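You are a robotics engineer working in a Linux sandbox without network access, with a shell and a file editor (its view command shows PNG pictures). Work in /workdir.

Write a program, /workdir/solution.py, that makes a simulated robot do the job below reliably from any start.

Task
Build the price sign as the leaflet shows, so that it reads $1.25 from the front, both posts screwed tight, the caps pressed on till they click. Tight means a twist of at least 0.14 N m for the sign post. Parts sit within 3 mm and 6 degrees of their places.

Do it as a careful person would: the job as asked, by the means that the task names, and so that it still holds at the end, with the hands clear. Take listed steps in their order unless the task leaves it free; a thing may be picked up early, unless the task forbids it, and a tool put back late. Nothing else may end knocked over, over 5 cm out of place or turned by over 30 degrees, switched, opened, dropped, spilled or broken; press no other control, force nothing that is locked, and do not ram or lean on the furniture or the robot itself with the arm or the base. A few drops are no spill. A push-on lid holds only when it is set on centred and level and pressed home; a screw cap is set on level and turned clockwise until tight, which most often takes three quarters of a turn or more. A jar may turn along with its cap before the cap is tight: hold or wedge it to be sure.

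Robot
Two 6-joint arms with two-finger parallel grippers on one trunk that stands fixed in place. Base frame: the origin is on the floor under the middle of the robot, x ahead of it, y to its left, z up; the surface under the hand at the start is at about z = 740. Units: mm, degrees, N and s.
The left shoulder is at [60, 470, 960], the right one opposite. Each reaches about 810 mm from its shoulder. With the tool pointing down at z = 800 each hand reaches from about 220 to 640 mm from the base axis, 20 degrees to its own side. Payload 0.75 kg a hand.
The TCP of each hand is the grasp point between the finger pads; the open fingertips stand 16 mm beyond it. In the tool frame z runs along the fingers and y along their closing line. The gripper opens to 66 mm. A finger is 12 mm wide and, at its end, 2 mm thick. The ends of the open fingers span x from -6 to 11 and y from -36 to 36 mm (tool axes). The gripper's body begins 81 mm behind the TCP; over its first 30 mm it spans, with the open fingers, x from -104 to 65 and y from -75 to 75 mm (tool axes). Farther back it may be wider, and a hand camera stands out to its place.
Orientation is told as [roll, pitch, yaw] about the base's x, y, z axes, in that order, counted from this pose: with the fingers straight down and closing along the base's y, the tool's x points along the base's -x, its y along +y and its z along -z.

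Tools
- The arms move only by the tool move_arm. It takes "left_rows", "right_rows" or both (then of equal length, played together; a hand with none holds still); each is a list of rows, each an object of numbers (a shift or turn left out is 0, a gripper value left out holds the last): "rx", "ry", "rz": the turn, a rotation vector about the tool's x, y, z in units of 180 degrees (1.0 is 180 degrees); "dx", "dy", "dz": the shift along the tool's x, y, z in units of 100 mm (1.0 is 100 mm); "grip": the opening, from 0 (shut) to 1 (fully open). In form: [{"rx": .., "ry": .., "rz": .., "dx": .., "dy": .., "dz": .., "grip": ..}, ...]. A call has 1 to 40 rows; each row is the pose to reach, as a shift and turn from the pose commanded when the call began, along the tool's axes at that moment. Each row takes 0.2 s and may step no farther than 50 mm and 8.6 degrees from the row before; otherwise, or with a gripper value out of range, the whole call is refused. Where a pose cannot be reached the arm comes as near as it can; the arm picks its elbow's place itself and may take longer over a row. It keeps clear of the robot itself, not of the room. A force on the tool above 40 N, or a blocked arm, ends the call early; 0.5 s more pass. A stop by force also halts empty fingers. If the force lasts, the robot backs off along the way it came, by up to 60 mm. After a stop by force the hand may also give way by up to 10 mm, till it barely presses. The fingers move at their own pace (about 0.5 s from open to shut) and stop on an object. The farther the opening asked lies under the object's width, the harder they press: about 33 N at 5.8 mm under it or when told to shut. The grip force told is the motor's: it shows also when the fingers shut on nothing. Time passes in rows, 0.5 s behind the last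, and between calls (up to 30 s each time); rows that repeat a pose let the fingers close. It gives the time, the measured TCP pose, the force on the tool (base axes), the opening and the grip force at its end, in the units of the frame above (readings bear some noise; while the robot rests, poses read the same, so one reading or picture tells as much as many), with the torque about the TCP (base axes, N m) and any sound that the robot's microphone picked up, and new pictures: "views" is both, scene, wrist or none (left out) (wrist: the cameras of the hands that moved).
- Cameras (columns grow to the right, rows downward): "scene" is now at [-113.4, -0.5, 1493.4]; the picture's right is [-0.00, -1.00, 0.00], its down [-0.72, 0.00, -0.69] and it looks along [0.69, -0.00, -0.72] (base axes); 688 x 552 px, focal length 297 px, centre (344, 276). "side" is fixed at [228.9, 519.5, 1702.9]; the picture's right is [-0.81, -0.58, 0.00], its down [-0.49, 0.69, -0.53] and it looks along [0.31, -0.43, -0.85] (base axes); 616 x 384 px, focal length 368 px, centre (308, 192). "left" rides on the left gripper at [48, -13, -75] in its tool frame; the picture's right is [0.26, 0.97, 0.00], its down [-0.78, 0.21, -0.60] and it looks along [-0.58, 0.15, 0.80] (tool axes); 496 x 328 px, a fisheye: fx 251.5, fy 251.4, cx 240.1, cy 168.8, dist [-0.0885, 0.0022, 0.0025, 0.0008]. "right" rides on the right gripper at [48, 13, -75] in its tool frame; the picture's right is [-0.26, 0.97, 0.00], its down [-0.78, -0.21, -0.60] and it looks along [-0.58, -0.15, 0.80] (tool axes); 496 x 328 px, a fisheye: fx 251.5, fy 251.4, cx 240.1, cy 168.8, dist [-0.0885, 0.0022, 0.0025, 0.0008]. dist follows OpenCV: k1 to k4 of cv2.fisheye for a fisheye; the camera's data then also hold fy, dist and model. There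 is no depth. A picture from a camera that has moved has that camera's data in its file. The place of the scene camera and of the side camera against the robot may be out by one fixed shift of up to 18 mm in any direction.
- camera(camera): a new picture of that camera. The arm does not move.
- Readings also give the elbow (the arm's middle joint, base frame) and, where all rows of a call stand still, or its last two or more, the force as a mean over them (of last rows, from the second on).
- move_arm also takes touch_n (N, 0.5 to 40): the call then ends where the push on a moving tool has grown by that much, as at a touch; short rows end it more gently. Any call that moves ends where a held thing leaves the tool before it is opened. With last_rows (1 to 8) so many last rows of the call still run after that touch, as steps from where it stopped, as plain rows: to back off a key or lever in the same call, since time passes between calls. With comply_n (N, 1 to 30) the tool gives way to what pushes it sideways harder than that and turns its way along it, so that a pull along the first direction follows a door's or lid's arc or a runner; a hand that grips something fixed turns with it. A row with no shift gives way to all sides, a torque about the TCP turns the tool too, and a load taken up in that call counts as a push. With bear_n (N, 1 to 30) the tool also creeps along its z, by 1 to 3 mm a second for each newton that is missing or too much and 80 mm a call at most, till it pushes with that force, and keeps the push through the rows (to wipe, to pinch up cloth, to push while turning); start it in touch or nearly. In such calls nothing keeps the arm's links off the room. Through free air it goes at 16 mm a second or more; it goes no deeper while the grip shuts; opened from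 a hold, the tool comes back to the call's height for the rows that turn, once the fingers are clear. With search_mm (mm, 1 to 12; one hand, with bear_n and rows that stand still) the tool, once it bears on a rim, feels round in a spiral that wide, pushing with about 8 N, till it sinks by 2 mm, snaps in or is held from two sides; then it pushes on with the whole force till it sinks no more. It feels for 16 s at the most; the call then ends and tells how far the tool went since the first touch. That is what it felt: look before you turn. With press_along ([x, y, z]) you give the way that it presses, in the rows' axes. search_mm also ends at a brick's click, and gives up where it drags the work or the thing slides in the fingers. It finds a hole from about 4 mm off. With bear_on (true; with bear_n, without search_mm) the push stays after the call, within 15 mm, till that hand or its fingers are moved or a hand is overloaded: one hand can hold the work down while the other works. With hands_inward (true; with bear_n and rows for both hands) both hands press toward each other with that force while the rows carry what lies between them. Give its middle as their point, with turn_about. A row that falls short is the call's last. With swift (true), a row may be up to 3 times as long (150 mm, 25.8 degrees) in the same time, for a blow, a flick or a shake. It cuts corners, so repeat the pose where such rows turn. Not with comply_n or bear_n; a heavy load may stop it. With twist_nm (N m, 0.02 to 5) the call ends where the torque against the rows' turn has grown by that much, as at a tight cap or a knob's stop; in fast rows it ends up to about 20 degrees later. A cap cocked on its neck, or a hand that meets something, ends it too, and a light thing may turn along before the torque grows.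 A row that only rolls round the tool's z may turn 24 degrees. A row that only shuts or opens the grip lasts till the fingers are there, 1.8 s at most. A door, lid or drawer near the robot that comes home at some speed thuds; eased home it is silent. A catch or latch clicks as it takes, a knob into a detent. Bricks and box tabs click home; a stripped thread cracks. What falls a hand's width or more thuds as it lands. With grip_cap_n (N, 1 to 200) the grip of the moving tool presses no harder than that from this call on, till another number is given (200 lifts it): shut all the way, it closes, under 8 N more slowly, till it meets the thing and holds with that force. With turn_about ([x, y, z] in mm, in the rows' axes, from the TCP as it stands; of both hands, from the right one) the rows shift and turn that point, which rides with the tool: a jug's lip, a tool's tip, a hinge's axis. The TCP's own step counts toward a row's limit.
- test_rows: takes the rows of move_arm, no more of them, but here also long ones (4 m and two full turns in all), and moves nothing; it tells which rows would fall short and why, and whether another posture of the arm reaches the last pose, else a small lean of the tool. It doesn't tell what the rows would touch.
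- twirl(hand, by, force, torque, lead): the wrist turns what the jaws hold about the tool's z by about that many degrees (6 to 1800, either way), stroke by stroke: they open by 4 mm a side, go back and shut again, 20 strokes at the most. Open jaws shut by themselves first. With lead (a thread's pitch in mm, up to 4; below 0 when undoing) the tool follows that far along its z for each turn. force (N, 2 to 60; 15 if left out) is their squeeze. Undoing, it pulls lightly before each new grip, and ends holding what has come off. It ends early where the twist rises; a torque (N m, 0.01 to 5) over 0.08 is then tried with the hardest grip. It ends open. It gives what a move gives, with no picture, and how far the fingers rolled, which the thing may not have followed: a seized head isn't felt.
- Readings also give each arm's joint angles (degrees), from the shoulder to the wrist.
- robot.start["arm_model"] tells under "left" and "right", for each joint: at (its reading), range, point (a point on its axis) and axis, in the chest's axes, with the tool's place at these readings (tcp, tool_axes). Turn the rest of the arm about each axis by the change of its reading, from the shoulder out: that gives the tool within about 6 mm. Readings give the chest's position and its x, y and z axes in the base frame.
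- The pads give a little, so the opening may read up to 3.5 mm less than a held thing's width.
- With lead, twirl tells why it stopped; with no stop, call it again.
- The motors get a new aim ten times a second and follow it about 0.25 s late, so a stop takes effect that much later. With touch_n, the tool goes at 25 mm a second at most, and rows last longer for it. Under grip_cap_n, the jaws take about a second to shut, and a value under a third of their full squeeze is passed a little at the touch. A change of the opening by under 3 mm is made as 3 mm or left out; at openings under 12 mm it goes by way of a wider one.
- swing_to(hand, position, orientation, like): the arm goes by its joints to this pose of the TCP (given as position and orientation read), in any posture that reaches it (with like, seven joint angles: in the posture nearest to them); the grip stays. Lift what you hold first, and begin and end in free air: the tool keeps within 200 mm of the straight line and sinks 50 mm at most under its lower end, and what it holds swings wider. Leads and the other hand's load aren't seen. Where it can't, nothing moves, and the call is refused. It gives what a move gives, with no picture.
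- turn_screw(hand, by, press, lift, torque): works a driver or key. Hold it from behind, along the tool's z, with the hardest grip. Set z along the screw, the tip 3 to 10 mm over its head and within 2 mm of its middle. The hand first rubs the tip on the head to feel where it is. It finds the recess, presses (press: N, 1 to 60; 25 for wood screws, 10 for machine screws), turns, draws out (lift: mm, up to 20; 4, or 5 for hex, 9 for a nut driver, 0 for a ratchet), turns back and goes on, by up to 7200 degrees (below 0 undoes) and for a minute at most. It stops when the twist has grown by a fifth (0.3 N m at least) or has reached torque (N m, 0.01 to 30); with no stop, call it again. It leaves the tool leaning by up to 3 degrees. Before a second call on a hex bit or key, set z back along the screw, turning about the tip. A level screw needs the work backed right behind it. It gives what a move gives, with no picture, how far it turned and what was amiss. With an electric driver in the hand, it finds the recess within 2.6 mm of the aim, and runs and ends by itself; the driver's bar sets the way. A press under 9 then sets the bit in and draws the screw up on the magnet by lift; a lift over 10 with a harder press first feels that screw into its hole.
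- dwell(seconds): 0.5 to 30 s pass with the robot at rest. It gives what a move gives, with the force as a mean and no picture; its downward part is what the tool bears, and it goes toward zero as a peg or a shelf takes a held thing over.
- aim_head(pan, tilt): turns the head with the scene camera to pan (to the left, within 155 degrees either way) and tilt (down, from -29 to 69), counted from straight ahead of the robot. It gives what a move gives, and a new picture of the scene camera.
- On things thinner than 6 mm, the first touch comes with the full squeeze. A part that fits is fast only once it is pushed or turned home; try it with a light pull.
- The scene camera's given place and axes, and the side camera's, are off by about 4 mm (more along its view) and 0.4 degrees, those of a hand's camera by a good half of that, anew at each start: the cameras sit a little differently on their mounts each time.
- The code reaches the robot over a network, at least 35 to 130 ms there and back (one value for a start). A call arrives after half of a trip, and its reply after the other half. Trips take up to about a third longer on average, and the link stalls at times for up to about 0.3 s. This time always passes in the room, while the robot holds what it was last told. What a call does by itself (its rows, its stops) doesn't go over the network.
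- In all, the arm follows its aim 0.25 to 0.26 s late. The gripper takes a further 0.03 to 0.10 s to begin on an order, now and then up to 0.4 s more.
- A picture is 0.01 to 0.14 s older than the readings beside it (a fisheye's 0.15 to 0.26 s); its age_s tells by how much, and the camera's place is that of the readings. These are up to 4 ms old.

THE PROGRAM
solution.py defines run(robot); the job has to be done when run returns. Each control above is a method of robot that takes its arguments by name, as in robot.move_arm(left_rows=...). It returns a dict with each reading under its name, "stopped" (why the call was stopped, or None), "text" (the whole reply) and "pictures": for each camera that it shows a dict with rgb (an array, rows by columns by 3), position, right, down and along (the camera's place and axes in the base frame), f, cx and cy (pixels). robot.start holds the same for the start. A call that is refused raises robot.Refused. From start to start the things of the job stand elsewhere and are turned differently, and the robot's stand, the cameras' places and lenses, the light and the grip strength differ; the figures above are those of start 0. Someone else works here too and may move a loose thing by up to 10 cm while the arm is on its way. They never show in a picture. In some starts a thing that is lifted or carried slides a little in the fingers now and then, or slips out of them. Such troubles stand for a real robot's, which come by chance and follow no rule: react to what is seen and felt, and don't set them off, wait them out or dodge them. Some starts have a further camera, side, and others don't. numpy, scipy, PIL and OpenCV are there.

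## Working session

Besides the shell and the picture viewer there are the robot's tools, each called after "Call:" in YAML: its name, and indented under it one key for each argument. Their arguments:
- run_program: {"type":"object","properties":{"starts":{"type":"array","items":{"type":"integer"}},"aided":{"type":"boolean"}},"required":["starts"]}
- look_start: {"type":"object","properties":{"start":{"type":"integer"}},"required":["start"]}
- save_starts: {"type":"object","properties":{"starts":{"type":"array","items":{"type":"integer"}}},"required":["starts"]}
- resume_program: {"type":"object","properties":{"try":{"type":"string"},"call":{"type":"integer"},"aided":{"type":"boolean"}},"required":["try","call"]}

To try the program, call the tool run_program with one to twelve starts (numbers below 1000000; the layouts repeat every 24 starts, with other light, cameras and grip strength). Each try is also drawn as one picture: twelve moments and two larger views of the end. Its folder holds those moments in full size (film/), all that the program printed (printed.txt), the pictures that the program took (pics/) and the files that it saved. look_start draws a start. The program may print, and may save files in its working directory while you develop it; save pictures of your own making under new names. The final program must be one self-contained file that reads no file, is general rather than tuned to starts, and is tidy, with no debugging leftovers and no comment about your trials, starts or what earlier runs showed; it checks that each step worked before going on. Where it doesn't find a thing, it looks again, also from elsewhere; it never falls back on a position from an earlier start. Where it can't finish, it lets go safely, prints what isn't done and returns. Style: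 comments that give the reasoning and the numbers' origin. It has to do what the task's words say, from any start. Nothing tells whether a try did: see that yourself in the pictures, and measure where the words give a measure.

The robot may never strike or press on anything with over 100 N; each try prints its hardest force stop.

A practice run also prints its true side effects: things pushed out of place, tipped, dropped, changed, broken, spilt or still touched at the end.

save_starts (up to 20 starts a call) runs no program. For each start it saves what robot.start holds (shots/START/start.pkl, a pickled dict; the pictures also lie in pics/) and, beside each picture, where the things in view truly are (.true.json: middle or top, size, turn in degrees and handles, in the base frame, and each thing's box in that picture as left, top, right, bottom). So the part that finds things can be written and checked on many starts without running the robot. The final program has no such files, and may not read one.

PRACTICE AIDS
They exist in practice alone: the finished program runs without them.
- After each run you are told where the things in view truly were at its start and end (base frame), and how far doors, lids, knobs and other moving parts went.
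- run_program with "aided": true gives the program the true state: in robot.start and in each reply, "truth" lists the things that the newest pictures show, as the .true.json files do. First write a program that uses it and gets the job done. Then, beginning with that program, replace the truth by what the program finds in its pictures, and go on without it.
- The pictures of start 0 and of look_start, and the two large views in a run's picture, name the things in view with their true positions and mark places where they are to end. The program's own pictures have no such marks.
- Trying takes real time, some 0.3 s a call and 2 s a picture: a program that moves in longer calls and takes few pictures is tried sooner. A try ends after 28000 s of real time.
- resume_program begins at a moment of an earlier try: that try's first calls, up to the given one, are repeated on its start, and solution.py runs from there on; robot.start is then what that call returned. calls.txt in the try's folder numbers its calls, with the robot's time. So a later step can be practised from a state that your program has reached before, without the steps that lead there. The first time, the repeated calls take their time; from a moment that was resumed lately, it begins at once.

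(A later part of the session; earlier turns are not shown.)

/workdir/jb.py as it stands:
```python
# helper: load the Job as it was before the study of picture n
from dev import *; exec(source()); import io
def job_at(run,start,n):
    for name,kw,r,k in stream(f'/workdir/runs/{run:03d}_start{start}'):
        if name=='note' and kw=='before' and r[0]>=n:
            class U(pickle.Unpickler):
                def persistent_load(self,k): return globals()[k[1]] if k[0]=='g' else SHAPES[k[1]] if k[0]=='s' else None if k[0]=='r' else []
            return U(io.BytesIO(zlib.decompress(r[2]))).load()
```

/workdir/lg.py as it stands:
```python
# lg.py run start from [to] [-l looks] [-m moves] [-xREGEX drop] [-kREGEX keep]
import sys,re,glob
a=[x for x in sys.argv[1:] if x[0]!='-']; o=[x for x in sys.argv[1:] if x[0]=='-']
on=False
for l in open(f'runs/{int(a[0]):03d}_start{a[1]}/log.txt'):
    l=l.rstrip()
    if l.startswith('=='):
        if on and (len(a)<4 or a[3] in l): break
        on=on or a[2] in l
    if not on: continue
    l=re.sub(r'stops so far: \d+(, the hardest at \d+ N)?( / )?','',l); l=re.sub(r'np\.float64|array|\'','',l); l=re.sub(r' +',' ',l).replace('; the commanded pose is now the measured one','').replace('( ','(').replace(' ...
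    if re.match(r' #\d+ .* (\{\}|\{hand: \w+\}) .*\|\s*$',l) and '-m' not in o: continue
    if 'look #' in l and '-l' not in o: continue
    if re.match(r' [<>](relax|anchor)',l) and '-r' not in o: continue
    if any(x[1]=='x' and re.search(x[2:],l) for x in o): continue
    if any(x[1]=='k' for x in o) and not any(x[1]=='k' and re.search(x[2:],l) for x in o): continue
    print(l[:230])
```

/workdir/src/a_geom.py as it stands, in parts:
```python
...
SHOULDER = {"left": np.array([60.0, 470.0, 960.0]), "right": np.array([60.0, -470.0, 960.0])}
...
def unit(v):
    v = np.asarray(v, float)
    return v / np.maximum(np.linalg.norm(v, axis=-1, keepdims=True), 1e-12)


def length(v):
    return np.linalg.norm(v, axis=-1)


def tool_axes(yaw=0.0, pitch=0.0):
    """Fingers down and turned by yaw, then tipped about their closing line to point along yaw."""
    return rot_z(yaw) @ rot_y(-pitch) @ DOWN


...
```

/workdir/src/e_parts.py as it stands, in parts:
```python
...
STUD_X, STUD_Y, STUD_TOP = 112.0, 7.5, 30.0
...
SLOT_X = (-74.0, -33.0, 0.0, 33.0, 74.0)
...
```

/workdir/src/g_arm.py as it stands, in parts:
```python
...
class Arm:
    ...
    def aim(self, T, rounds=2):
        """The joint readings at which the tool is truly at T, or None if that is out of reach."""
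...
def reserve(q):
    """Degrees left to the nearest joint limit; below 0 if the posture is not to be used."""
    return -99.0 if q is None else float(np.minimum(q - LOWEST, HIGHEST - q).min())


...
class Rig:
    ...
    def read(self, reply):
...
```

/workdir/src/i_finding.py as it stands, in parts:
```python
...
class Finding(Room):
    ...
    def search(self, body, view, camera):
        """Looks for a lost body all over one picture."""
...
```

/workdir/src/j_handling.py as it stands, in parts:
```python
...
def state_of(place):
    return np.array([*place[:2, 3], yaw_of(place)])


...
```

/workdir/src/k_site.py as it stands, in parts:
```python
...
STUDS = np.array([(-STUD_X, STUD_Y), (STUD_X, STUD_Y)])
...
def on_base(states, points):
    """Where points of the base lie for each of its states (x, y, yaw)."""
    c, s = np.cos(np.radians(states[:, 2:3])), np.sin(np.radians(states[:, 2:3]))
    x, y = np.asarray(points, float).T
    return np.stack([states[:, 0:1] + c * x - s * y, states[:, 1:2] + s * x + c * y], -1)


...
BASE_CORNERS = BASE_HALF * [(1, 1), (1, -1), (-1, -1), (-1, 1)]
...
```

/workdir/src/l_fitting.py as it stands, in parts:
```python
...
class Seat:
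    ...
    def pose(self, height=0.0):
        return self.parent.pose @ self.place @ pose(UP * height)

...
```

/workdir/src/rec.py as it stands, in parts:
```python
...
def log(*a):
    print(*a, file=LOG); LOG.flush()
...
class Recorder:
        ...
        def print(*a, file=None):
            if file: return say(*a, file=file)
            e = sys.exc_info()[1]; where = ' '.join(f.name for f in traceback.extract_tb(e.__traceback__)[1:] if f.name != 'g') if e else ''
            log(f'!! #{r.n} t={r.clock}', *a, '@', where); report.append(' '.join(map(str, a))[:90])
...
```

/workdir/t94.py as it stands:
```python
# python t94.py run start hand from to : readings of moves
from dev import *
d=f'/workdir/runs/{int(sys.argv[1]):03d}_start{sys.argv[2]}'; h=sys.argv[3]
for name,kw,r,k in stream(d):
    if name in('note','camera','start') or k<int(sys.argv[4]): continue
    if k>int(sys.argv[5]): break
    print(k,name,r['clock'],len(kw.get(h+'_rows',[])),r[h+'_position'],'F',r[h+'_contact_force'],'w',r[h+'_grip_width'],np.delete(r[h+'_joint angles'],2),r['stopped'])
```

```bash
cd /workdir && export OMP_NUM_THREADS=1; cat > t97.py <<'E'
from jb import *
import re
def parts(states):
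    left=length(on_base(states,STUDS)-SHOULDER["left"][:2]).max(1)
    right=length(on_base(states,[(x,STUD_Y-141) for x in SLOT_X[::4]])-SHOULDER["right"][:2]).max(1)
    return left,right,on_base(states,BASE_CORNERS)[...,0].min(1)
G=np.array(list(itertools.product(range(310,400,3),range(70,160,3),range(-48,-7,2))),float); l,r,d=parts(G)
for L in (578,570,562,554,546):
    res=np.min([L-l,548-r,d-200,2*(20-abs(G[:,2]+28))],0); print(L,'best %.1f'%res.max(),G[res.argmax()],'n>8',(res>8).sum(),'n>4',(res>4).sum(),'n>0',(res>0).sum())
def reach(a):
    t=unit(np.array([457,72])-SHOULDER['left'][:2])
    return max(r for r in range(540,620) if reserve(a.aim(pose((*(SHOULDER['left'][:2]+r*t),929.3),tool_axes(0)),1))>=0)
for run,sts in ((22,range(84,96)),(23,range(108,120))):
  for st in sts:
    L=open(f'runs/{run:03d}_start{st}/log.txt').read(); out=[]
    for key in ('screwing on the right post',"the tile '\\$'"):
        m=re.search('== '+key+r' #(\d+)',L)
        if m:
            J=job_at(run,st,int(m[1])); s=state_of(J.base.pose); out.append((s.round(),np.ravel(parts(s[None])).round(),reach(J.left)))
    print(st,*out)
E
python t97.py | sed 's/array//g'; python lg.py 023 113 finding bringing -l | cut -c1-250
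```

```text
578 best 15.6 [355. 118. -28.] n>8 325 n>4 907 n>0 1925
570 best 12.5 [352. 121. -26.] n>8 117 n>4 475 n>0 1221
562 best 9.5 [349. 127. -26.] n>8 23 n>4 200 n>0 693
554 best 7.2 [349. 130. -24.] n>8 0 n>4 57 n>0 346
546 best 4.3 [346. 136. -24.] n>8 0 n>4 2 n>0 121
84 (([342., 112., -37.]), ([563., 540., 208.]), 578) (([344., 114., -34.]), ([562., 536., 208.]), 579)
85 (([351., 109., -19.]), ([559., 532., 211.]), 581) (([352., 118., -21.]), ([554., 538., 212.]), 581)
86 (([348., 119., -23.]), ([553., 533., 208.]), 575) (([348., 116., -22.]), ([554., 532., 208.]), 576)
87 (([354., 114., -29.]), ([565., 529., 215.]), 571) (([354., 123., -28.]), ([558., 536., 216.]), 573)
88 (([351., 102., -25.]), ([568., 518., 211.]), 574) (([350., 108., -25.]), ([563., 522., 210.]), 574)
89 (([347., 129., -30.]), ([550., 543., 209.]), 577) (([332., 109., -28.]), ([553., 517., 194.]), 575)
90
91 (([356., 103., -27.]), ([573., 518., 217.]), 581) (([360., 117., -22.]), ([562., 540., 220.]), 581)
92 (([355., 108., -23.]), ([566., 528., 215.]), 565) (([354., 111., -21.]), ([561., 533., 214.]), 566)
93 (([347., 111., -31.]), ([565., 528., 210.]), 575) (([348., 117., -30.]), ([559., 532., 210.]), 576)
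94 (([355., 107., -18.]), ([561., 537., 215.]), 581) (([356., 115., -15.]), ([554., 549., 216.]), 581)
95 (([341., 117., -35.]), ([558., 540., 206.]), 571) (([341., 125., -35.]), ([552., 548., 206.]), 571)
108 (([347., 111., -25.]), ([559., 522., 207.]), 581) (([340., 117., -27.]), ([552., 524., 201.]), 581)
109 (([341.,  84., -24.]), ([574., 498., 201.]), 581) (([347., 109., -27.]), ([562., 520., 207.]), 581)
110 (([348., 113., -26.]), ([559., 523., 208.]), 574) (([353., 116., -26.]), ([562., 527., 214.]), 575)
111 (([358., 110., -22.]), ([565., 533., 218.]), 574) (([360., 119., -19.]), ([558., 547., 220.]), 576)
112 (([341., 106., -42.]), ([570., 543., 211.]), 569)
113 (([336.,  92., -40.]), ([576., 524., 204.]), 571)
114 (([363., 113., -18.]), ([563., 546., 222.]), 581) (([361., 112., -20.]), ([565., 540., 221.]), 581)
115 (([367., 113., -29.]), ([575., 533., 228.]), 580) (([370., 125., -26.]), ([568., 544., 231.]), 579)
116 (([342.,  88., -14.]), ([561., 523., 203.]), 571) (([352.,  98., -14.]), ([562., 535., 212.]), 573)
117 (([349., 108., -22.]), ([560., 526., 208.]), 575) (([345., 119., -23.]), ([551., 531., 205.]), 575)
118 (([346., 102., -23.]), ([563., 517., 206.]), 575) (([354., 117., -23.]), ([559., 533., 213.]), 577)
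119 (([345., 119., -27.]), ([554., 527., 206.]), 572) (([350., 130., -25.]), ([548., 539., 210.]), 575)
== finding the parts #0 t=0 cpu=1
 <search #6 t=5.0 (rack, True, est [622.2 -226.7 764.5])
 <search #6 t=5.0 (stand, True, est [638.7 338.1 747.4])
 <search #6 t=5.0 (base, True, est [464.9 57.8 754.5])
 <search #6 t=5.0 (tile rail, True, est [527.5 -277.4 750.1])
 <search #6 t=5.0 (grooved rail, True, est [383.9 -214.9 751.2])
 <search #6 t=5.0 (cap, True, est [502.8 395.6 751. ])
 <search #6 t=5.0 (cap, True, est [414.8 329.3 751. ])
 <search #6 t=5.0 (post, True, est [537. 240.8 813. ])
 <search #6 t=5.0 (post, True, est [557.5 248.6 813. ])
 >peer #6 t=5.0 [536.98 240.84 740. ]
 look #9 l: stand 0.94/196 d23.9, base 0.95/34 d9.0, head 0.98/80 d0.7, foot 0.89/56 d1.2, cap 0.72/18 d4.1, post 0.90/84 d2.8, cap 0.84/19 d5.0, post 0.93/63 d27.7
 >peer #9 t=18.5 [588.41 -227.66 739.99]
 look #12 r: rack 0.93/547 d13.6, Trail 0.99/268 d0.5, Grail 0.88/179 d1.8, tile 0.83/47 d0.1, tile 0.94/47 d0.3, tile 0.97/43 d0.4, tile 0.96/44 d0.1, tile 0.94/48 d0.1, tile 0.97/43 d0.2, pt 0.97/31 d0.1
 >peer #12 t=22.9 [459.72 53.4 739.97]
 look #15 l: stand 0.91/222 d3.7, base 0.98/202 d4.5, head 0.86/100 d0.5, foot 0.98/53 d0.7, cap 0.83/18 d0.8, post 0.85/71 d0.6, post 0.84/68 d1.6
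 >peer #15 t=26.8 [495.99 387.58 740. ]
 look #18 l: stand 0.92/174 d1.2, foot 0.95/47 d0.1, cap 0.82/17 d0.6, cap 1.00/19 d0.8
 >peer #18 t=31.2 [496.51 387.15 740.01]
 look #21 l: stand 1.00/170 d1.7, base 0.98/43 d1.9, head 0.99/75 d0.3, foot 0.99/23 d0.3, cap 0.89/18 d0.9, cap 0.90/21 d1.0, post 0.71/46 d0.6, post 0.75/64 d0.4
 >peer #21 t=36.3 [498.1 386.76 739.99]
 look #24 l: base 0.95/65 d1.0, stand 0.84/39 d0.1, head 0.97/15 d0.3, foot 0.77/12 d0.1, cap 1.00/17 d0.3, cap 0.80/20 d0.3, post 0.92/21 d0.5, post 0.89/26 d0.3
 >peer #24 t=39.8 [615.85 -233.55 740. ]
 look #27 r: rack 0.95/496 d0.7, base 0.89/85 d1.6, Trail 0.99/301 d0.3, tile 0.89/32 d0.3, tile 0.97/44 d0.2, tile 0.99/39 d0.1, tile 0.99/46 d0.2, tile 0.99/42 d0.2, tile 0.97/41 d0.1, pt 0.94/29 d0.1, Grail 0.69/39 d0.1
 >peer #27 t=42.8 [615.43 -183.35 740. ]
 look #30 r: rack 0.94/573 d4.0, base 0.96/71 d0.7, Trail 0.98/154 d0.1, Grail 0.99/155 d1.0, tile 0.98/44 d0.4, tile 0.83/45 d0.1, tile 0.84/46 d0.3, tile 0.87/47 d0.2, tile 0.91/49 d0.1, tile 0.94/48 d0.1, pt 0.89/39 d0.1
 <read_tiles #30 t=47.0 {.: ((78.0), (0.0)), $: ((26.0), (0.0)), 2: ((-52.0), (65.0)), 1: ((52.0), (65.0)), 5: ((-78.0), (-0.0))}
```

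```bash
cd /workdir && export OMP_NUM_THREADS=1; python t94.py 23 113 left 63 69 | cut -c1-170; python t94.py 23 112 left 58 69 | cut -c1-170; python lg.py 023 109 bringing screwing | cut -c1-200;  python lg.py 023 114 bringing screwing | cut -c1-200
```

```text
63 move_arm 95.8 2 [274.5, 217.7, 798.8] F [-0.4, 0.5, -5.6] w 31.9 [ 49.5  15.5 125.9   0.4  36.7  48.1] None
64 move_arm 97.5 6 [275.0, 216.9, 773.3] F [0.6, -1.1, 3.2] w 31.9 [ 49.5  19.9 126.2   0.5  32.1  47.5] None
65 move_arm 98.7 2 [274.9, 217.6, 773.1] F [-1.4, 2.0, 5.0] w 7.2 [ 49.5  19.9 126.2   0.5  32.1  47.5] None
66 move_arm 100.3 5 [275.1, 205.9, 772.1] F [-4.5, 24.7, 12.5] w 7.4 [ 50.6  21.3 123.7   0.7  33.8  53.8] None
67 move_arm 101.9 6 [273.5, 193.7, 772.0] F [2.8, -6.0, 1.0] w 7.2 [ 52.   22.2 122.1   1.1  34.1  56.5] stopped in row 5 (left hand): the force on the tool passed its li
68 swing_to 102.7 0 [273.4, 193.7, 772.0] F [-2.6, 1.0, -2.8] w 7.2 [ 52.   22.2 122.1   1.1  34.   56.5] None
69 move_arm 103.5 1 [273.5, 193.7, 772.0] F [-0.9, 0.7, -2.7] w 7.2 [ 51.9  22.2 122.1   1.2  34.1  56.2] None
58 move_arm 96.1 2 [288.6, 162.6, 777.3] F [4.1, -3.4, -0.4] w 7.1 [  40.9   40.9   93.2   25.5   74.6 -142.8] None
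59 move_arm 97.7 5 [287.7, 136.2, 774.4] F [-3.8, 10.1, -0.5] w 7.1 [  42.3   42.    91.6   29.5   72.1 -137.4] None
60 move_arm 99.2 5 [289.5, 115.1, 773.7] F [-4.2, 12.4, 1.0] w 7.3 [  43.4   43.1   89.4   32.    70.7 -132.6] None
61 move_arm 100.8 5 [292.3, 91.3, 772.8] F [-5.5, 13.0, 0.0] w 7.3 [  44.9   44.2   86.9   34.    68.6 -126.9] None
62 move_arm 102.3 5 [297.6, 66.8, 772.1] F [-5.7, 12.5, -3.6] w 7.3 [  46.1   45.8   83.6   36.1   66.9 -121.7] None
63 move_arm 104.0 5 [304.6, 45.2, 771.4] F [-7.8, 15.1, -0.1] w 7.1 [  47.    47.5   80.1   37.5   65.4 -116.4] None
64 move_arm 105.5 5 [313.6, 23.0, 770.5] F [-7.5, 13.3, -4.0] w 7.3 [  48.1   49.3   76.    38.    63.6 -110.3] None
65 move_arm 107.1 5 [324.8, 1.4, 769.8] F [-9.6, 14.4, -1.4] w 7.3 [  48.8   51.7   71.    38.3   62.5 -104.1] None
66 move_arm 108.7 5 [336.1, -19.3, 769.1] F [-11.2, 16.2, 0.4] w 7.3 [ 49.4  54.3  65.7  38.2  61.6 -97.9] None
67 move_arm 110.3 5 [344.4, -32.0, 769.1] F [-2.2, 0.3, 0.0] w 7.1 [ 49.7  56.   62.4  38.   60.7 -93.7] stopped in row 5 (left hand): the force on the tool passed its li
68 swing_to 111.1 0 [344.3, -31.8, 768.9] F [2.2, -2.4, -0.4] w 7.1 [ 49.8  56.   62.4  37.9  60.8 -93.8] None
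69 move_arm 111.8 1 [344.3, -31.7, 768.9] F [6.0, -6.1, -0.2] w 7.1 [ 49.8  56.   62.4  37.9  60.7 -93.8] None
== bringing the base within reach #21 t=33.8 cpu=13
 >pull #21 t=33.8 (1, ([414.19, 64.17, 80. ]), ([350.18, 97.18, -17.12]), 23)
 <clasp #29 t=48.0 (stud, 7.4, 32.9)
 #32 t=52.8 move_arm left {} -> p[477.3, 161.1, 771.7] F[3.7, -5.8, 0.7] T[-0.09, 0.08, -0.03] w7.4 | stopped in row 5 (left hand): the force on the tool passed its limit at 40 N (the readings are fro
 <pull #39 t=60.1 (True, ([449.96, 58.01, 66.18]))
 >pull #39 t=60.1 (0, ([449.96, 58.01, 66.18]), ([355.37, 100.67, -17.36]), 20)
 <clasp #48 t=76.5 (stud, 7.4, 33.3)
 #52 t=84.0 move_arm left {} -> p[302.3, -33.7, 777.2] F[-8.1, 8.8, -0.4] T[-0.33, -0.37, 0.16] w7.4 | stopped in row 6 (left hand): the arm was blocked
 <pull #59 t=91.3 (True, ([385.57, 49.24, 49.15]))
 >pull #59 t=91.3 (1, ([385.57, 49.24, 49.15]), ([361.65, 99.77, -15.85]), 16)
 <clasp #68 t=105.8 (stud, 7.4, 32.9)
 #70 t=109.0 move_arm left {} -> p[474.1, 113.9, 775.1] F[9.5, -9.3, 0.7] T[0.21, 0.32, 0.09] w7.4 | stopped in row 5 (left hand): the force on the tool passed its limit at 40 N (the readings are from
 <pull #77 t=116.4 (True, ([400.36, 35.4, 41.47]))
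 >pull #77 t=116.4 (1, ([400.36, 35.4, 41.47]), ([356.54, 110.03, -19.1 ]), 14)
 <clasp #87 t=129.8 (stud, 7.4, 33.1)
 #88 t=132.3 move_arm left {} -> p[461.8, 60.9, 785.5] F[-0.9, 2.2, -0.4] T[-0.1, -0.13, -0.03] w0.0 | stopped in row 5 (left hand): the held thing left the tool
!! #95 t=139.6 bringing the base within reach: the base is not where it was @ <lambda> place_base pull confirm
 >get_clear #95 t=139.6 []
 <search #98 t=141.7 (base, False, )
 <search #98 t=141.7 (base, False, )
 <search #101 t=155.5 (base, True, est [400.6 28.4 754.5])
 >peer #101 t=155.5 [400.57 28.4 740. ]
 >pull #104 t=161.3 (0, ([400.47, 27.82, 39.2 ]), ([363.76, 110.23, -21.86]), 13)
 <clasp #114 t=176.1 (stud, 7.0, 33.5)
 <pull #130 t=198.3 (True, ([368.39, 151.43, -6.39]))
 >pull #130 t=198.3 (1, ([368.39, 151.43, -6.39]), ([359.43, 110.92, -21.92]), 4)
 <clasp #139 t=213.3 (stud, 7.4, 33.3)
 <pull #149 t=226.0 (True, ([342.9, 99.91, -30.07]))
== bringing the base within reach #24 t=38.3 cpu=15
 >pull #24 t=38.3 (1, ([592.54, 60.39, 112.77]), ([355.08, 89.76, -13.72]), 32)
 <clasp #34 t=59.3 (stud, 7.2, 32.8)
 <pull #45 t=72.9 (True, ([630.77, 66.55, 97.74]))
 >take #45 t=72.9 (right, grooved rail, ([0., 0., 11.]), 0, 0, est [348.5 -139.1 751.1])
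 <clasp #56 t=91.1 (grooved rail, 21.6, 33.0)
 <take #59 t=94.0 (21.6, [1.18 0.22 0.54 0.44 0.29 -0.02])
 >set_down #59 t=94.0 (right, grooved rail, ([320., -180., -45.]))
 >pull #68 t=110.0 (1, ([631.53, 67.03, 97.7 ]), ([353.46, 94.31, -12.8 ]), 30)
 <clasp #78 t=126.5 (stud, 7.2, 33.0)
 #82 t=132.9 move_arm left {} -> p[628.8, 84.9, 794.3] F[-1.5, 0.7, 0.1] T[0.01, 0.09, 0.03] w0.0 | stopped in row 6 (left hand): the held thing left the tool
!! #89 t=140.3 bringing the base within reach: the base is not where it was @ <lambda> place_base pull confirm
 >get_clear #89 t=140.3 []
 <search #92 t=142.8 (base, True, est [649.3 35.4 754.5])
 >peer #92 t=142.8 [649.31 35.36 740. ]
 >pull #95 t=152.9 (1, ([649.29, 35.33, 93.64]), ([357.06, 91.95, -14.04]), 27)
 <clasp #106 t=168.1 (stud, 7.3, 33.0)
 <pull #114 t=178.3 (True, ([642.95, 8.58, 98.11]))
 >pull #114 t=178.3 (0, ([642.95, 8.58, 98.11]), ([354.4, 95.44, -14.33]), 29)
 <pull #114 t=178.3 (False, ([642.95, 8.58, 98.11]))
 >pull #114 t=178.3 (1, ([642.95, 8.58, 98.11]), ([357.21, 100.45, -15.2 ]), 33)
 <clasp #124 t=194.5 (stud, 7.3, 32.8)
 <pull #134 t=206.9 (True, ([610.05, 28.23, 108.49]))
 >pull #134 t=206.9 (1, ([610.05, 28.23, 108.49]), ([354.88, 92.61, -13.09]), 32)
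 <clasp #146 t=227.3 (stud, 7.3, 32.8)
 <pull #155 t=238.3 (True, ([572.82, 41.94, 117.95]))
 >pull #155 t=238.3 (0, ([572.82, 41.94, 117.95]), ([354.48, 98.51, -18.18]), 29)
 <clasp #164 t=254.2 (stud, 7.2, 32.8)
 <pull #172 t=263.4 (True, ([565.5, 35.16, 112.98]))
 >pull #172 t=263.4 (0, ([565.5, 35.16, 112.98]), ([355.37, 93.89, -12.92]), 28)
 <clasp #181 t=277.0 (stud, 7.3, 33.2)
 <pull #189 t=286.3 (True, ([554.78, 27.83, 109.09]))
 >pull #189 t=286.3 (0, ([554.78, 27.83, 109.09]), ([356.38, 97.91, -18.64]), 28)
 <clasp #200 t=301.6 (stud, 7.2, 33.0)
 <pull #209 t=312.1 (True, ([540.24, 19.07, 102.62]))
 >pull #209 t=312.1 (0, ([540.24, 19.07, 102.62]), ([354.46, 103.47, -18.11]), 27)
 <clasp #221 t=329.4 (stud, 7.3, 33.0)
 #229 t=343.8 move_arm right {} -> p[392.3, -98.8, 770.3] F[3.5, 6.0, 2.6] T[-0.42, 0.14, -0.17] w7.2 | stopped in row 6 (right hand): the arm was blocked
 <pull #236 t=351.4 (True, ([442.75, 7.21, 65.46]))
 >pull #236 t=351.4 (1, ([442.75, 7.21, 65.46]), ([354.97, 91.25, -12.13]), 19)
 <clasp #247 t=368.1 (stud, 7.3, 33.1)
 <pull #256 t=378.6 (True, ([457.39, -17.15, 58.88]))
 >pull #256 t=378.6 (1, ([457.39, -17.15, 58.88]), ([349.92, 100.1, -17.63]), 19)
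 <clasp #266 t=391.3 (stud, 7.3, 33.1)
 #270 t=396.3 move_arm left {} -> p[500.6, 14.3, 782.9] F[-1.7, 2.5, 0.2] T[0.19, 0.08, 0.07] w0.0 | stopped in row 1 (left hand): the held thing left the tool
!! #277 t=403.6 bringing the base within reach: the base is not where it was @ <lambda> place_base pull confirm
 >get_clear #277 t=403.6 []
 <search #280 t=405.6 (base, False, )
 <search #280 t=405.6 (base, True, est [466.6 -37.7 754.5])
 >peer #280 t=405.6 [466.58 -37.68 740.05]
 >pull #284 t=419.7 (0, ([467.09, -38.66, 51.68]), ([347.79, 89.47, -13.05]), 16)
 <clasp #295 t=437.2 (stud, 7.3, 33.0)
 <pull #311 t=460.2 (True, ([399.16, 63.67, 4.68]))
 >pull #311 t=460.2 (1, ([399.16, 63.67, 4.68]), ([355.44, 95.46, -17.84]), 8)
 <clasp #322 t=479.4 (stud, 7.3, 32.3)
 <pull #331 t=490.1 (True, ([401.07, 45.33, -2.05]))
 >pull #331 t=490.1 (0, ([401.07, 45.33, -2.05]), ([357.61, 101.78, -19.28]), 5)
 <clasp #341 t=505.1 (stud, 7.3, 32.7)
 <pull #352 t=519.5 (True, ([359.56, 106.88, -19.97]))
```

```bash
cd /workdir && ls && wc -l src/*.py
```

```text
audit.py
bak
bundle.pkl
bundle.py
bundle2.py
capfit.pkl
caplooks.pkl
dead.py
dev.py
ed.py
ex1.py
ex2.py
ex3.py
ex4.py
ex5.py
ex6.py
ex7.py
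ex8.py
ex9.py
exlib.py
faces.pkl
jb.py
lay.py
lg.py
looks13.pkl
m1.txt
m2.txt
mk.py
mock.py
mockall.sh
mounts.pkl
mv.py
mv13.pkl
mv16.pkl
pics
pulls.pkl
refine.py
rp.py
runs
seq
seq.py
shots
solution.py
src
st.py
start0
t1.py
t10.py
t11.py
t12.py
t13.py
t14.py
t15.py
t16.py
t17.py
t18.py
t19.py
t2.py
t20.py
t21.py
t22.py
t23.py
t24.py
t25.py
t26.py
t27.py
t28.py
t29.py
t3.py
t30.py
t31.py
t32.py
t33.py
t34.py
t35.py
t36.py
t37.py
t38.py
t39.py
t4.py
t40.py
t41.py
t42.py
t43.py
t44.py
t45.py
t46.py
t47.py
t48.py
t49.py
t5.py
t50.py
t51.py
t52.py
t53.py
t54.py
t55.py
t56.py
t6.py
t60.py
t61.py
t62.py
t63.py
t64.py
t65.py
t66.py
t67.py
t7.py
t70.py
t71.py
t72.py
t73.py
t74.py
t75.py
t76.py
t77.py
t78.py
t79.py
t8.py
t80.py
t81.py
t82.py
t83.py
t84.py
t85.py
t86.py
t87.py
t88.py
t89.py
t9.py
t90.py
t91.py
t92.py
t93.py
t94.py
t95.py
t96.py
t97.py
tile.py
tj.py
v
views.pkl
zoom.py
   168 src/a_geom.py
   176 src/b_shapes.py
   191 src/c_view.py
    59 src/d_hand.py
    87 src/e_parts.py
    77 src/explib.py
   146 src/f_belief.py
   236 src/g_arm.py
   234 src/h_room.py
   353 src/i_finding.py
   317 src/j_handling.py
   216 src/k_site.py
   204 src/l_fitting.py
   273 src/m_build.py
    98 src/n_job.py
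   144 src/rec.py
  2979 total
```

```bash
cd /workdir && cat src/k_site.py
```

```text
# ---------------------------------------------------------------------------
# Bringing the base to where both arms can work on it. It is too wide for the fingers,
# so it is slid over the table by its studs.
# ---------------------------------------------------------------------------

# The left arm must stand upright over both studs, and the right one must face the slots.
SITE = (355.0, 118.0, -28.0)
STUDS = np.array([(-STUD_X, STUD_Y), (STUD_X, STUD_Y)])
BASE_HALF = np.array([132.0, 47.5])
FRICTION_RADIUS = 131.0  # the base rubs on its corners; this decides how it swings behind a stud
SLIDING_FORCE = 9.0
REGRIP_COST, CLEARING_COST = 200.0, 400.0  # in mm of sliding


def on_base(states, points):
    """Where points of the base lie for each of its states (x, y, yaw)."""
    c, s = np.cos(np.radians(states[:, 2:3])), np.sin(np.radians(states[:, 2:3]))
    x, y = np.asarray(points, float).T
    return np.stack([states[:, 0:1] + c * x - s * y, states[:, 1:2] + s * x + c * y], -1)


def from_base(states, points):
    """For each state of the base, how far each point lies from it."""
    c, s = np.cos(np.radians(states[:, 2:3])), np.sin(np.radians(states[:, 2:3]))
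    x, y = points[:, 0] - states[:, 0:1], points[:, 1] - states[:, 1:2]
    return np.hypot(np.maximum(np.abs(c * x + s * y) - BASE_HALF[0], 0),
                    np.maximum(np.abs(c * y - s * x) - BASE_HALF[1], 0))


BASE_CORNERS = BASE_HALF * [(1, 1), (1, -1), (-1, -1), (-1, 1)]


def site_reserve(states):
    """By how many mm a state of the base is within what the later steps need."""
    left = 578 - length(on_base(states, STUDS) - SHOULDER["left"][:2]).max(1)
    wrists = on_base(states, [(x, STUD_Y - 141) for x in SLOT_X[::4]])  # the right one's, pitched by 45 degrees
    right = 548 - length(wrists - SHOULDER["right"][:2]).max(1)  # the screwing draws the base up to 18 mm away
    deck = on_base(states, BASE_CORNERS)[..., 0].min(1) - 200
    return np.min([left, right, deck, 2 * (20 - np.abs(wrap(states[:, 2] - SITE[2])))], 0)


def slides():
    """Short pulls at either stud: the stud, the pull's length, and, in the base's frame,
    the base's step (x, y, yaw) and the force that it takes (x, y)."""
    found = []
    for stud, reach, angle in itertools.product((0, 1), (24.0, 9.0), np.radians(COMPASS)):
        across = np.array([-STUDS[stud, 1], STUDS[stud, 0]])
        pull = reach * np.array([np.cos(angle), np.sin(angle)])
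        # Dry friction: the base turns by the pull's moment over the friction radius squared.
        force = np.linalg.solve(np.eye(2) + np.outer(across, across) / FRICTION_RADIUS ** 2, pull)
        yaw = np.degrees(across @ force / FRICTION_RADIUS ** 2)
        found.append((stud, reach, *(STUDS[stud] + pull - rot_z(yaw)[:2, :2] @ STUDS[stud]), yaw,
                      *(SLIDING_FORCE * force / np.hypot(length(force), across @ force / FRICTION_RADIUS))))
    return np.array(found)


SLIDES = slides()


def plan_slide(start, fixed, loose, barred):
    """A* over the base's states. loose lists (points, berth, is tall) of things that can be cleared away;
    no stud can be taken near the points in barred. Gives the states, the slides between them,
    and the indices of the things in the way."""
    steps, first = SLIDES, np.array([start])
    berths = [min(berth, from_base(first, points).min() - 2) for points, berth, _ in loose]
    wall = min(12, from_base(first, fixed).min() - 2)
    deck = min(205, on_base(first, BASE_CORNERS)[..., 0].min() - 2)
    site = on_base(np.array([SITE]), STUDS)
    nodes = np.zeros((1000000, 9))  # x, y, yaw, stud, things hit (bits), cost, parent, is a goal, last slide
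    nodes[0], count = (*start, -1, 0, 0, -1, 0, 0), 1
    cheapest = np.full((100, 100, 72, 2), np.inf)  # for cells of 10 mm and 5 degrees
    waiting, guesses = np.array([0]), np.zeros(1)
    while len(waiting) and count < len(nodes) - 300 * len(steps):
        order = np.argsort(guesses)
        now = min(300, np.sum(guesses <= guesses[order[0]] + 25))
        batch, waiting, guesses = waiting[order[:now]], waiting[order[now:]], guesses[order[now:]]
        if nodes[batch, 7].any():
            way = [nodes[batch[nodes[batch, 7] > 0][0]]]
            while way[0][6] >= 0:
                way.insert(0, nodes[int(way[0][6])])
            way = np.array(way)
            return way[:, :3], steps[way[1:, 8].astype(int)], [i for i in range(len(loose)) if int(way[-1, 4]) >> i & 1]
        old, step = np.repeat(nodes[batch], len(steps), 0), np.tile(steps, (len(batch), 1))
        new = np.c_[on_base(nodes[batch], steps[:, 2:4]).reshape(-1, 2), old[:, 2] + step[:, 4], step[:, 0], old[:, 4:6],
                    np.repeat(batch, len(steps)), 0 * old[:, 0], np.tile(np.arange(len(steps)), len(batch))]
        taken, held = (np.where(step[:, :1] == 0, *on_base(states, STUDS).swapaxes(0, 1)) for states in (old, new))
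        reach = np.min([length(np.array([taken, held]) - SHOULDER[hand][:2]).max(0) for hand in HANDS], 0)
        # The fingers have to be set anew for another stud, and also where the force takes another line.
        change = 1 - np.abs(np.sum(unit(step[:, 5:]) * unit(steps[old[:, 8].astype(int), 5:]), 1))
        new[:, 5] += (step[:, 1] * (1 + np.maximum(reach - 570, 0) / 60) + 2
                      + REGRIP_COST * np.where(old[:, 3] == step[:, 0], 0.6 * np.sqrt(np.abs(change)), 1))
        cells = np.ravel_multi_index(np.round(new[:, :4] / (10, 10, 5, 1)).astype(int).T, cheapest.shape, "wrap")
        corners = on_base(new, BASE_CORNERS)[..., 0]
        keep = ((new[:, 5] < cheapest.flat[cells] - 10) & (reach < 700) & (held[:, 0] > 245) & (corners.min(1) > deck)
                & (corners.max(1) < 740))
        for point in barred:
            keep &= (old[:, 3] == step[:, 0]) | (length(held - point) > 60)
        keep[keep] = from_base(new[keep], fixed).min(1) > wall
        new, held, cells = new[keep], held[keep], cells[keep]
        studs, goal, hit = on_base(new, STUDS), site_reserve(new) > 8, new[:, 4].astype(int)
        for i, (points, berth, tall) in enumerate(loose):
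            near = from_base(new, points).min(1) < np.where(goal, berth + 6, berths[i])
            if tall:  # in the way of the hand as well
                near |= np.where(goal, length(studs - points.mean(0)).min(1), length(held - points.mean(0))) < 80
            new[:, 5] += CLEARING_COST * (near & (hit >> i & 1 == 0))
            hit |= near.astype(int) << i
        new[:, 4], new[:, 7] = hit, goal
        order = np.argsort(new[:, 5])
        order = order[np.unique(cells[order], return_index=True)[1]]
        order = order[new[order, 5] < cheapest.flat[cells[order]] - 10]
        cheapest.flat[cells[order]] = new[order, 5]
        new, fresh = new[order], count + np.arange(len(order))
        nodes[fresh], count = new, count + len(order)
        # A degree of turn takes about 4 mm of pull.
        ahead = np.maximum(1.3 * (length(studs[order] - site).max(1) - 25), 4.5 * (np.abs(wrap(new[:, 2] - SITE[2])) - 15))
        waiting, guesses = np.r_[waiting, fresh], np.r_[guesses, new[:, 5] + np.maximum(ahead, 0)]
    raise Stuck("the base has no way to its working place")


def thinned(points, cell=14.0):
    return points[np.unique(np.round(points / cell), axis=0, return_index=True)[1]]


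class Siting(Handling):
    def place_base(self, base):
        barred, cleared = [], []
        for _ in range(30):
            loose = [body for body in self.bodies if body.parent is None and body.kind in GRIPS]
            if any(body.lost for body in (base, *loose)):
                raise Stuck("something is no longer where it was")
            things = [(thinned(footprint(body)), 24 if body.kind == "post" else 14, body.kind == "post") for body in loose]
            start = state_of(base.pose)
            if site_reserve(start[None])[0] > 0:
                return
            fixed = thinned(np.vstack([footprint(body) for body in self.all("rack", "stand")]), 25)
            states, steps, hit = plan_slide(start, fixed, things, barred)
            swept = thinned(on_base(states, base.shape.skin[:, :2]).reshape(-1, 2))
            if hit:
                self.clear_away(min((loose[i] for i in hit), key=lambda body: body.kind != "post"), swept)
            elif not self.pull(base, states, steps):
                # A post may stand where the hand would have to be; if not, the stud is out of reach.
                stud = on_base(start[None], STUDS)[0, int(steps[0, 0])]
                post = min(self.all("post"), key=lambda post: (post in cleared, length(stud - post.pose[:2, 3])))
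                if post in cleared or length(stud - post.pose[:2, 3]) > 230:
                    barred.append(stud)
                else:
                    cleared.append(post)
                    self.clear_away(post, swept)
        raise Stuck("the base does not come to its working place")

    def clear_away(self, part, swept):
        self.relocate(part, swept, (380, 400) if part.kind in ROUND else (300, -20))

    def stud_grip(self, base, places, steps):
        """The (number of steps, arm, grip) that gets the base farthest."""
        options = []
        for arm, yaw, pitch in itertools.product(self.arms.values(), range(0, 360, 15), (0, 20, 35, 48)):
            grip = Grip((*STUDS[int(steps[0, 0])], 25.5 + pitch / 40), yaw, pitch, 9 + pitch / 30, 7.6, 24, pitch / 20)
            # Pulled along the pads rather than across them, the stud creeps by up to 13 % of the way.
            along = np.abs(steps[:, 5:] @ rot_z(yaw)[:2, 0]) / SLIDING_FORCE
            creep = np.cumsum(steps[:, 1] * 0.13 * np.maximum(along - 0.35, 0.03) / 0.55)
            path = [arm.aim(places[0] @ grip.place, 1)]
            for place in places[1:1 + np.sum(creep < 4)]:
                q = arm.aim(place @ grip.place, 1)
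                if min(reserve(q), reserve(path[0])) < 4 or np.abs(q - path[-1]).max() > 45:
                    break
                path.append(q)
            if len(path) > 1:
                score = len(path) - grip.cost / 3 - creep[len(path) - 2] / 3 - abs(path[0][5]) / 300
                options.append((score, path, arm, grip))
        best = (-99.0, 0, None, None)
        for score, path, arm, grip in sorted(options, key=lambda option: -option[0]):
            if score > best[0] and self.ease_of_taking(arm, base, base.pose, grip) is not None:
                obstacles = self.obstacles(arm, [base], other_arm=False)
                free = next((i for i, q in enumerate(path) if not self.can_pull(arm, q, obstacles)), len(path)) - 1
                if free > 0 and score + 1 + free - len(path) > best[0]:
                    best = (score + 1 + free - len(path), free, arm, grip)
        return best[1:]

    def can_pull(self, arm, q, obstacles):
        """Whether the hand has room in a posture, and also on its way there or back, where it is open."""
        way = [(joints(arm.hand, forward(arm.hand, q) @ pose((0, 0, -back))), opening, needed)
               for back, opening, needed in ((0, 8, 10), (35, 32, 5), (70, FULL_OPENING, 5))]
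        return all(at is None or self.room(arm, at, obstacles, needed, opening) >= needed for at, opening, needed in way)

    def pull(self, base, states, steps):
        """Slides the base through as many of the states as one grip on a stud allows."""
        other = (steps[:, 0] != steps[0, 0]) | (np.abs(states[1:, 2] - states[0, 2]) > 75)
        steps = steps[:np.argmax(np.r_[other, True])]
        places = [standing(*state) for state in states[:len(steps) + 1]]
        count, arm, grip = self.stud_grip(base, places, steps)
        if arm is None:
            return False
        self.make_room(arm, [joints(arm.hand, place @ grip.place) for place in places[:count + 1]])
        self.close_in(arm, base, grip)
        self.clasp(arm, grip, "stud")
        seat, now = inverse(base.pose) @ arm.pose, base.pose @ inverse(places[0])
        effort, stopped = 1.0, None
        for i in list(range(count)) + [count - 1]:
            goal = now @ places[i + 1] @ seat
            q, force = arm.aim(goal), places[i][:3, :2] @ steps[i, 5:]
            stopped = q is None or self.follow(arm, [q], 70, push=effort * force, free=False)
            if stopped:
                break
            # The force is only known roughly: go by how far the hand is left behind.
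            strain = give(arm.hand, q, force) / np.sqrt(SOFTNESS)
            effort = np.clip(effort + 0.7 * ((q - arm.q) / np.sqrt(SOFTNESS)) @ strain / (strain @ strain), 0.3, 1.8)
        self.relax(arm)
        self.grip(arm, grip.opening)
        self.lay(base, standing(*state_of(arm.pose @ inverse(seat))), 8.0, 6.0)
        self.back_off(arm, 70)
        self.grip(arm, FULL_OPENING)
        self.confirm(base, arm)
        return True
```

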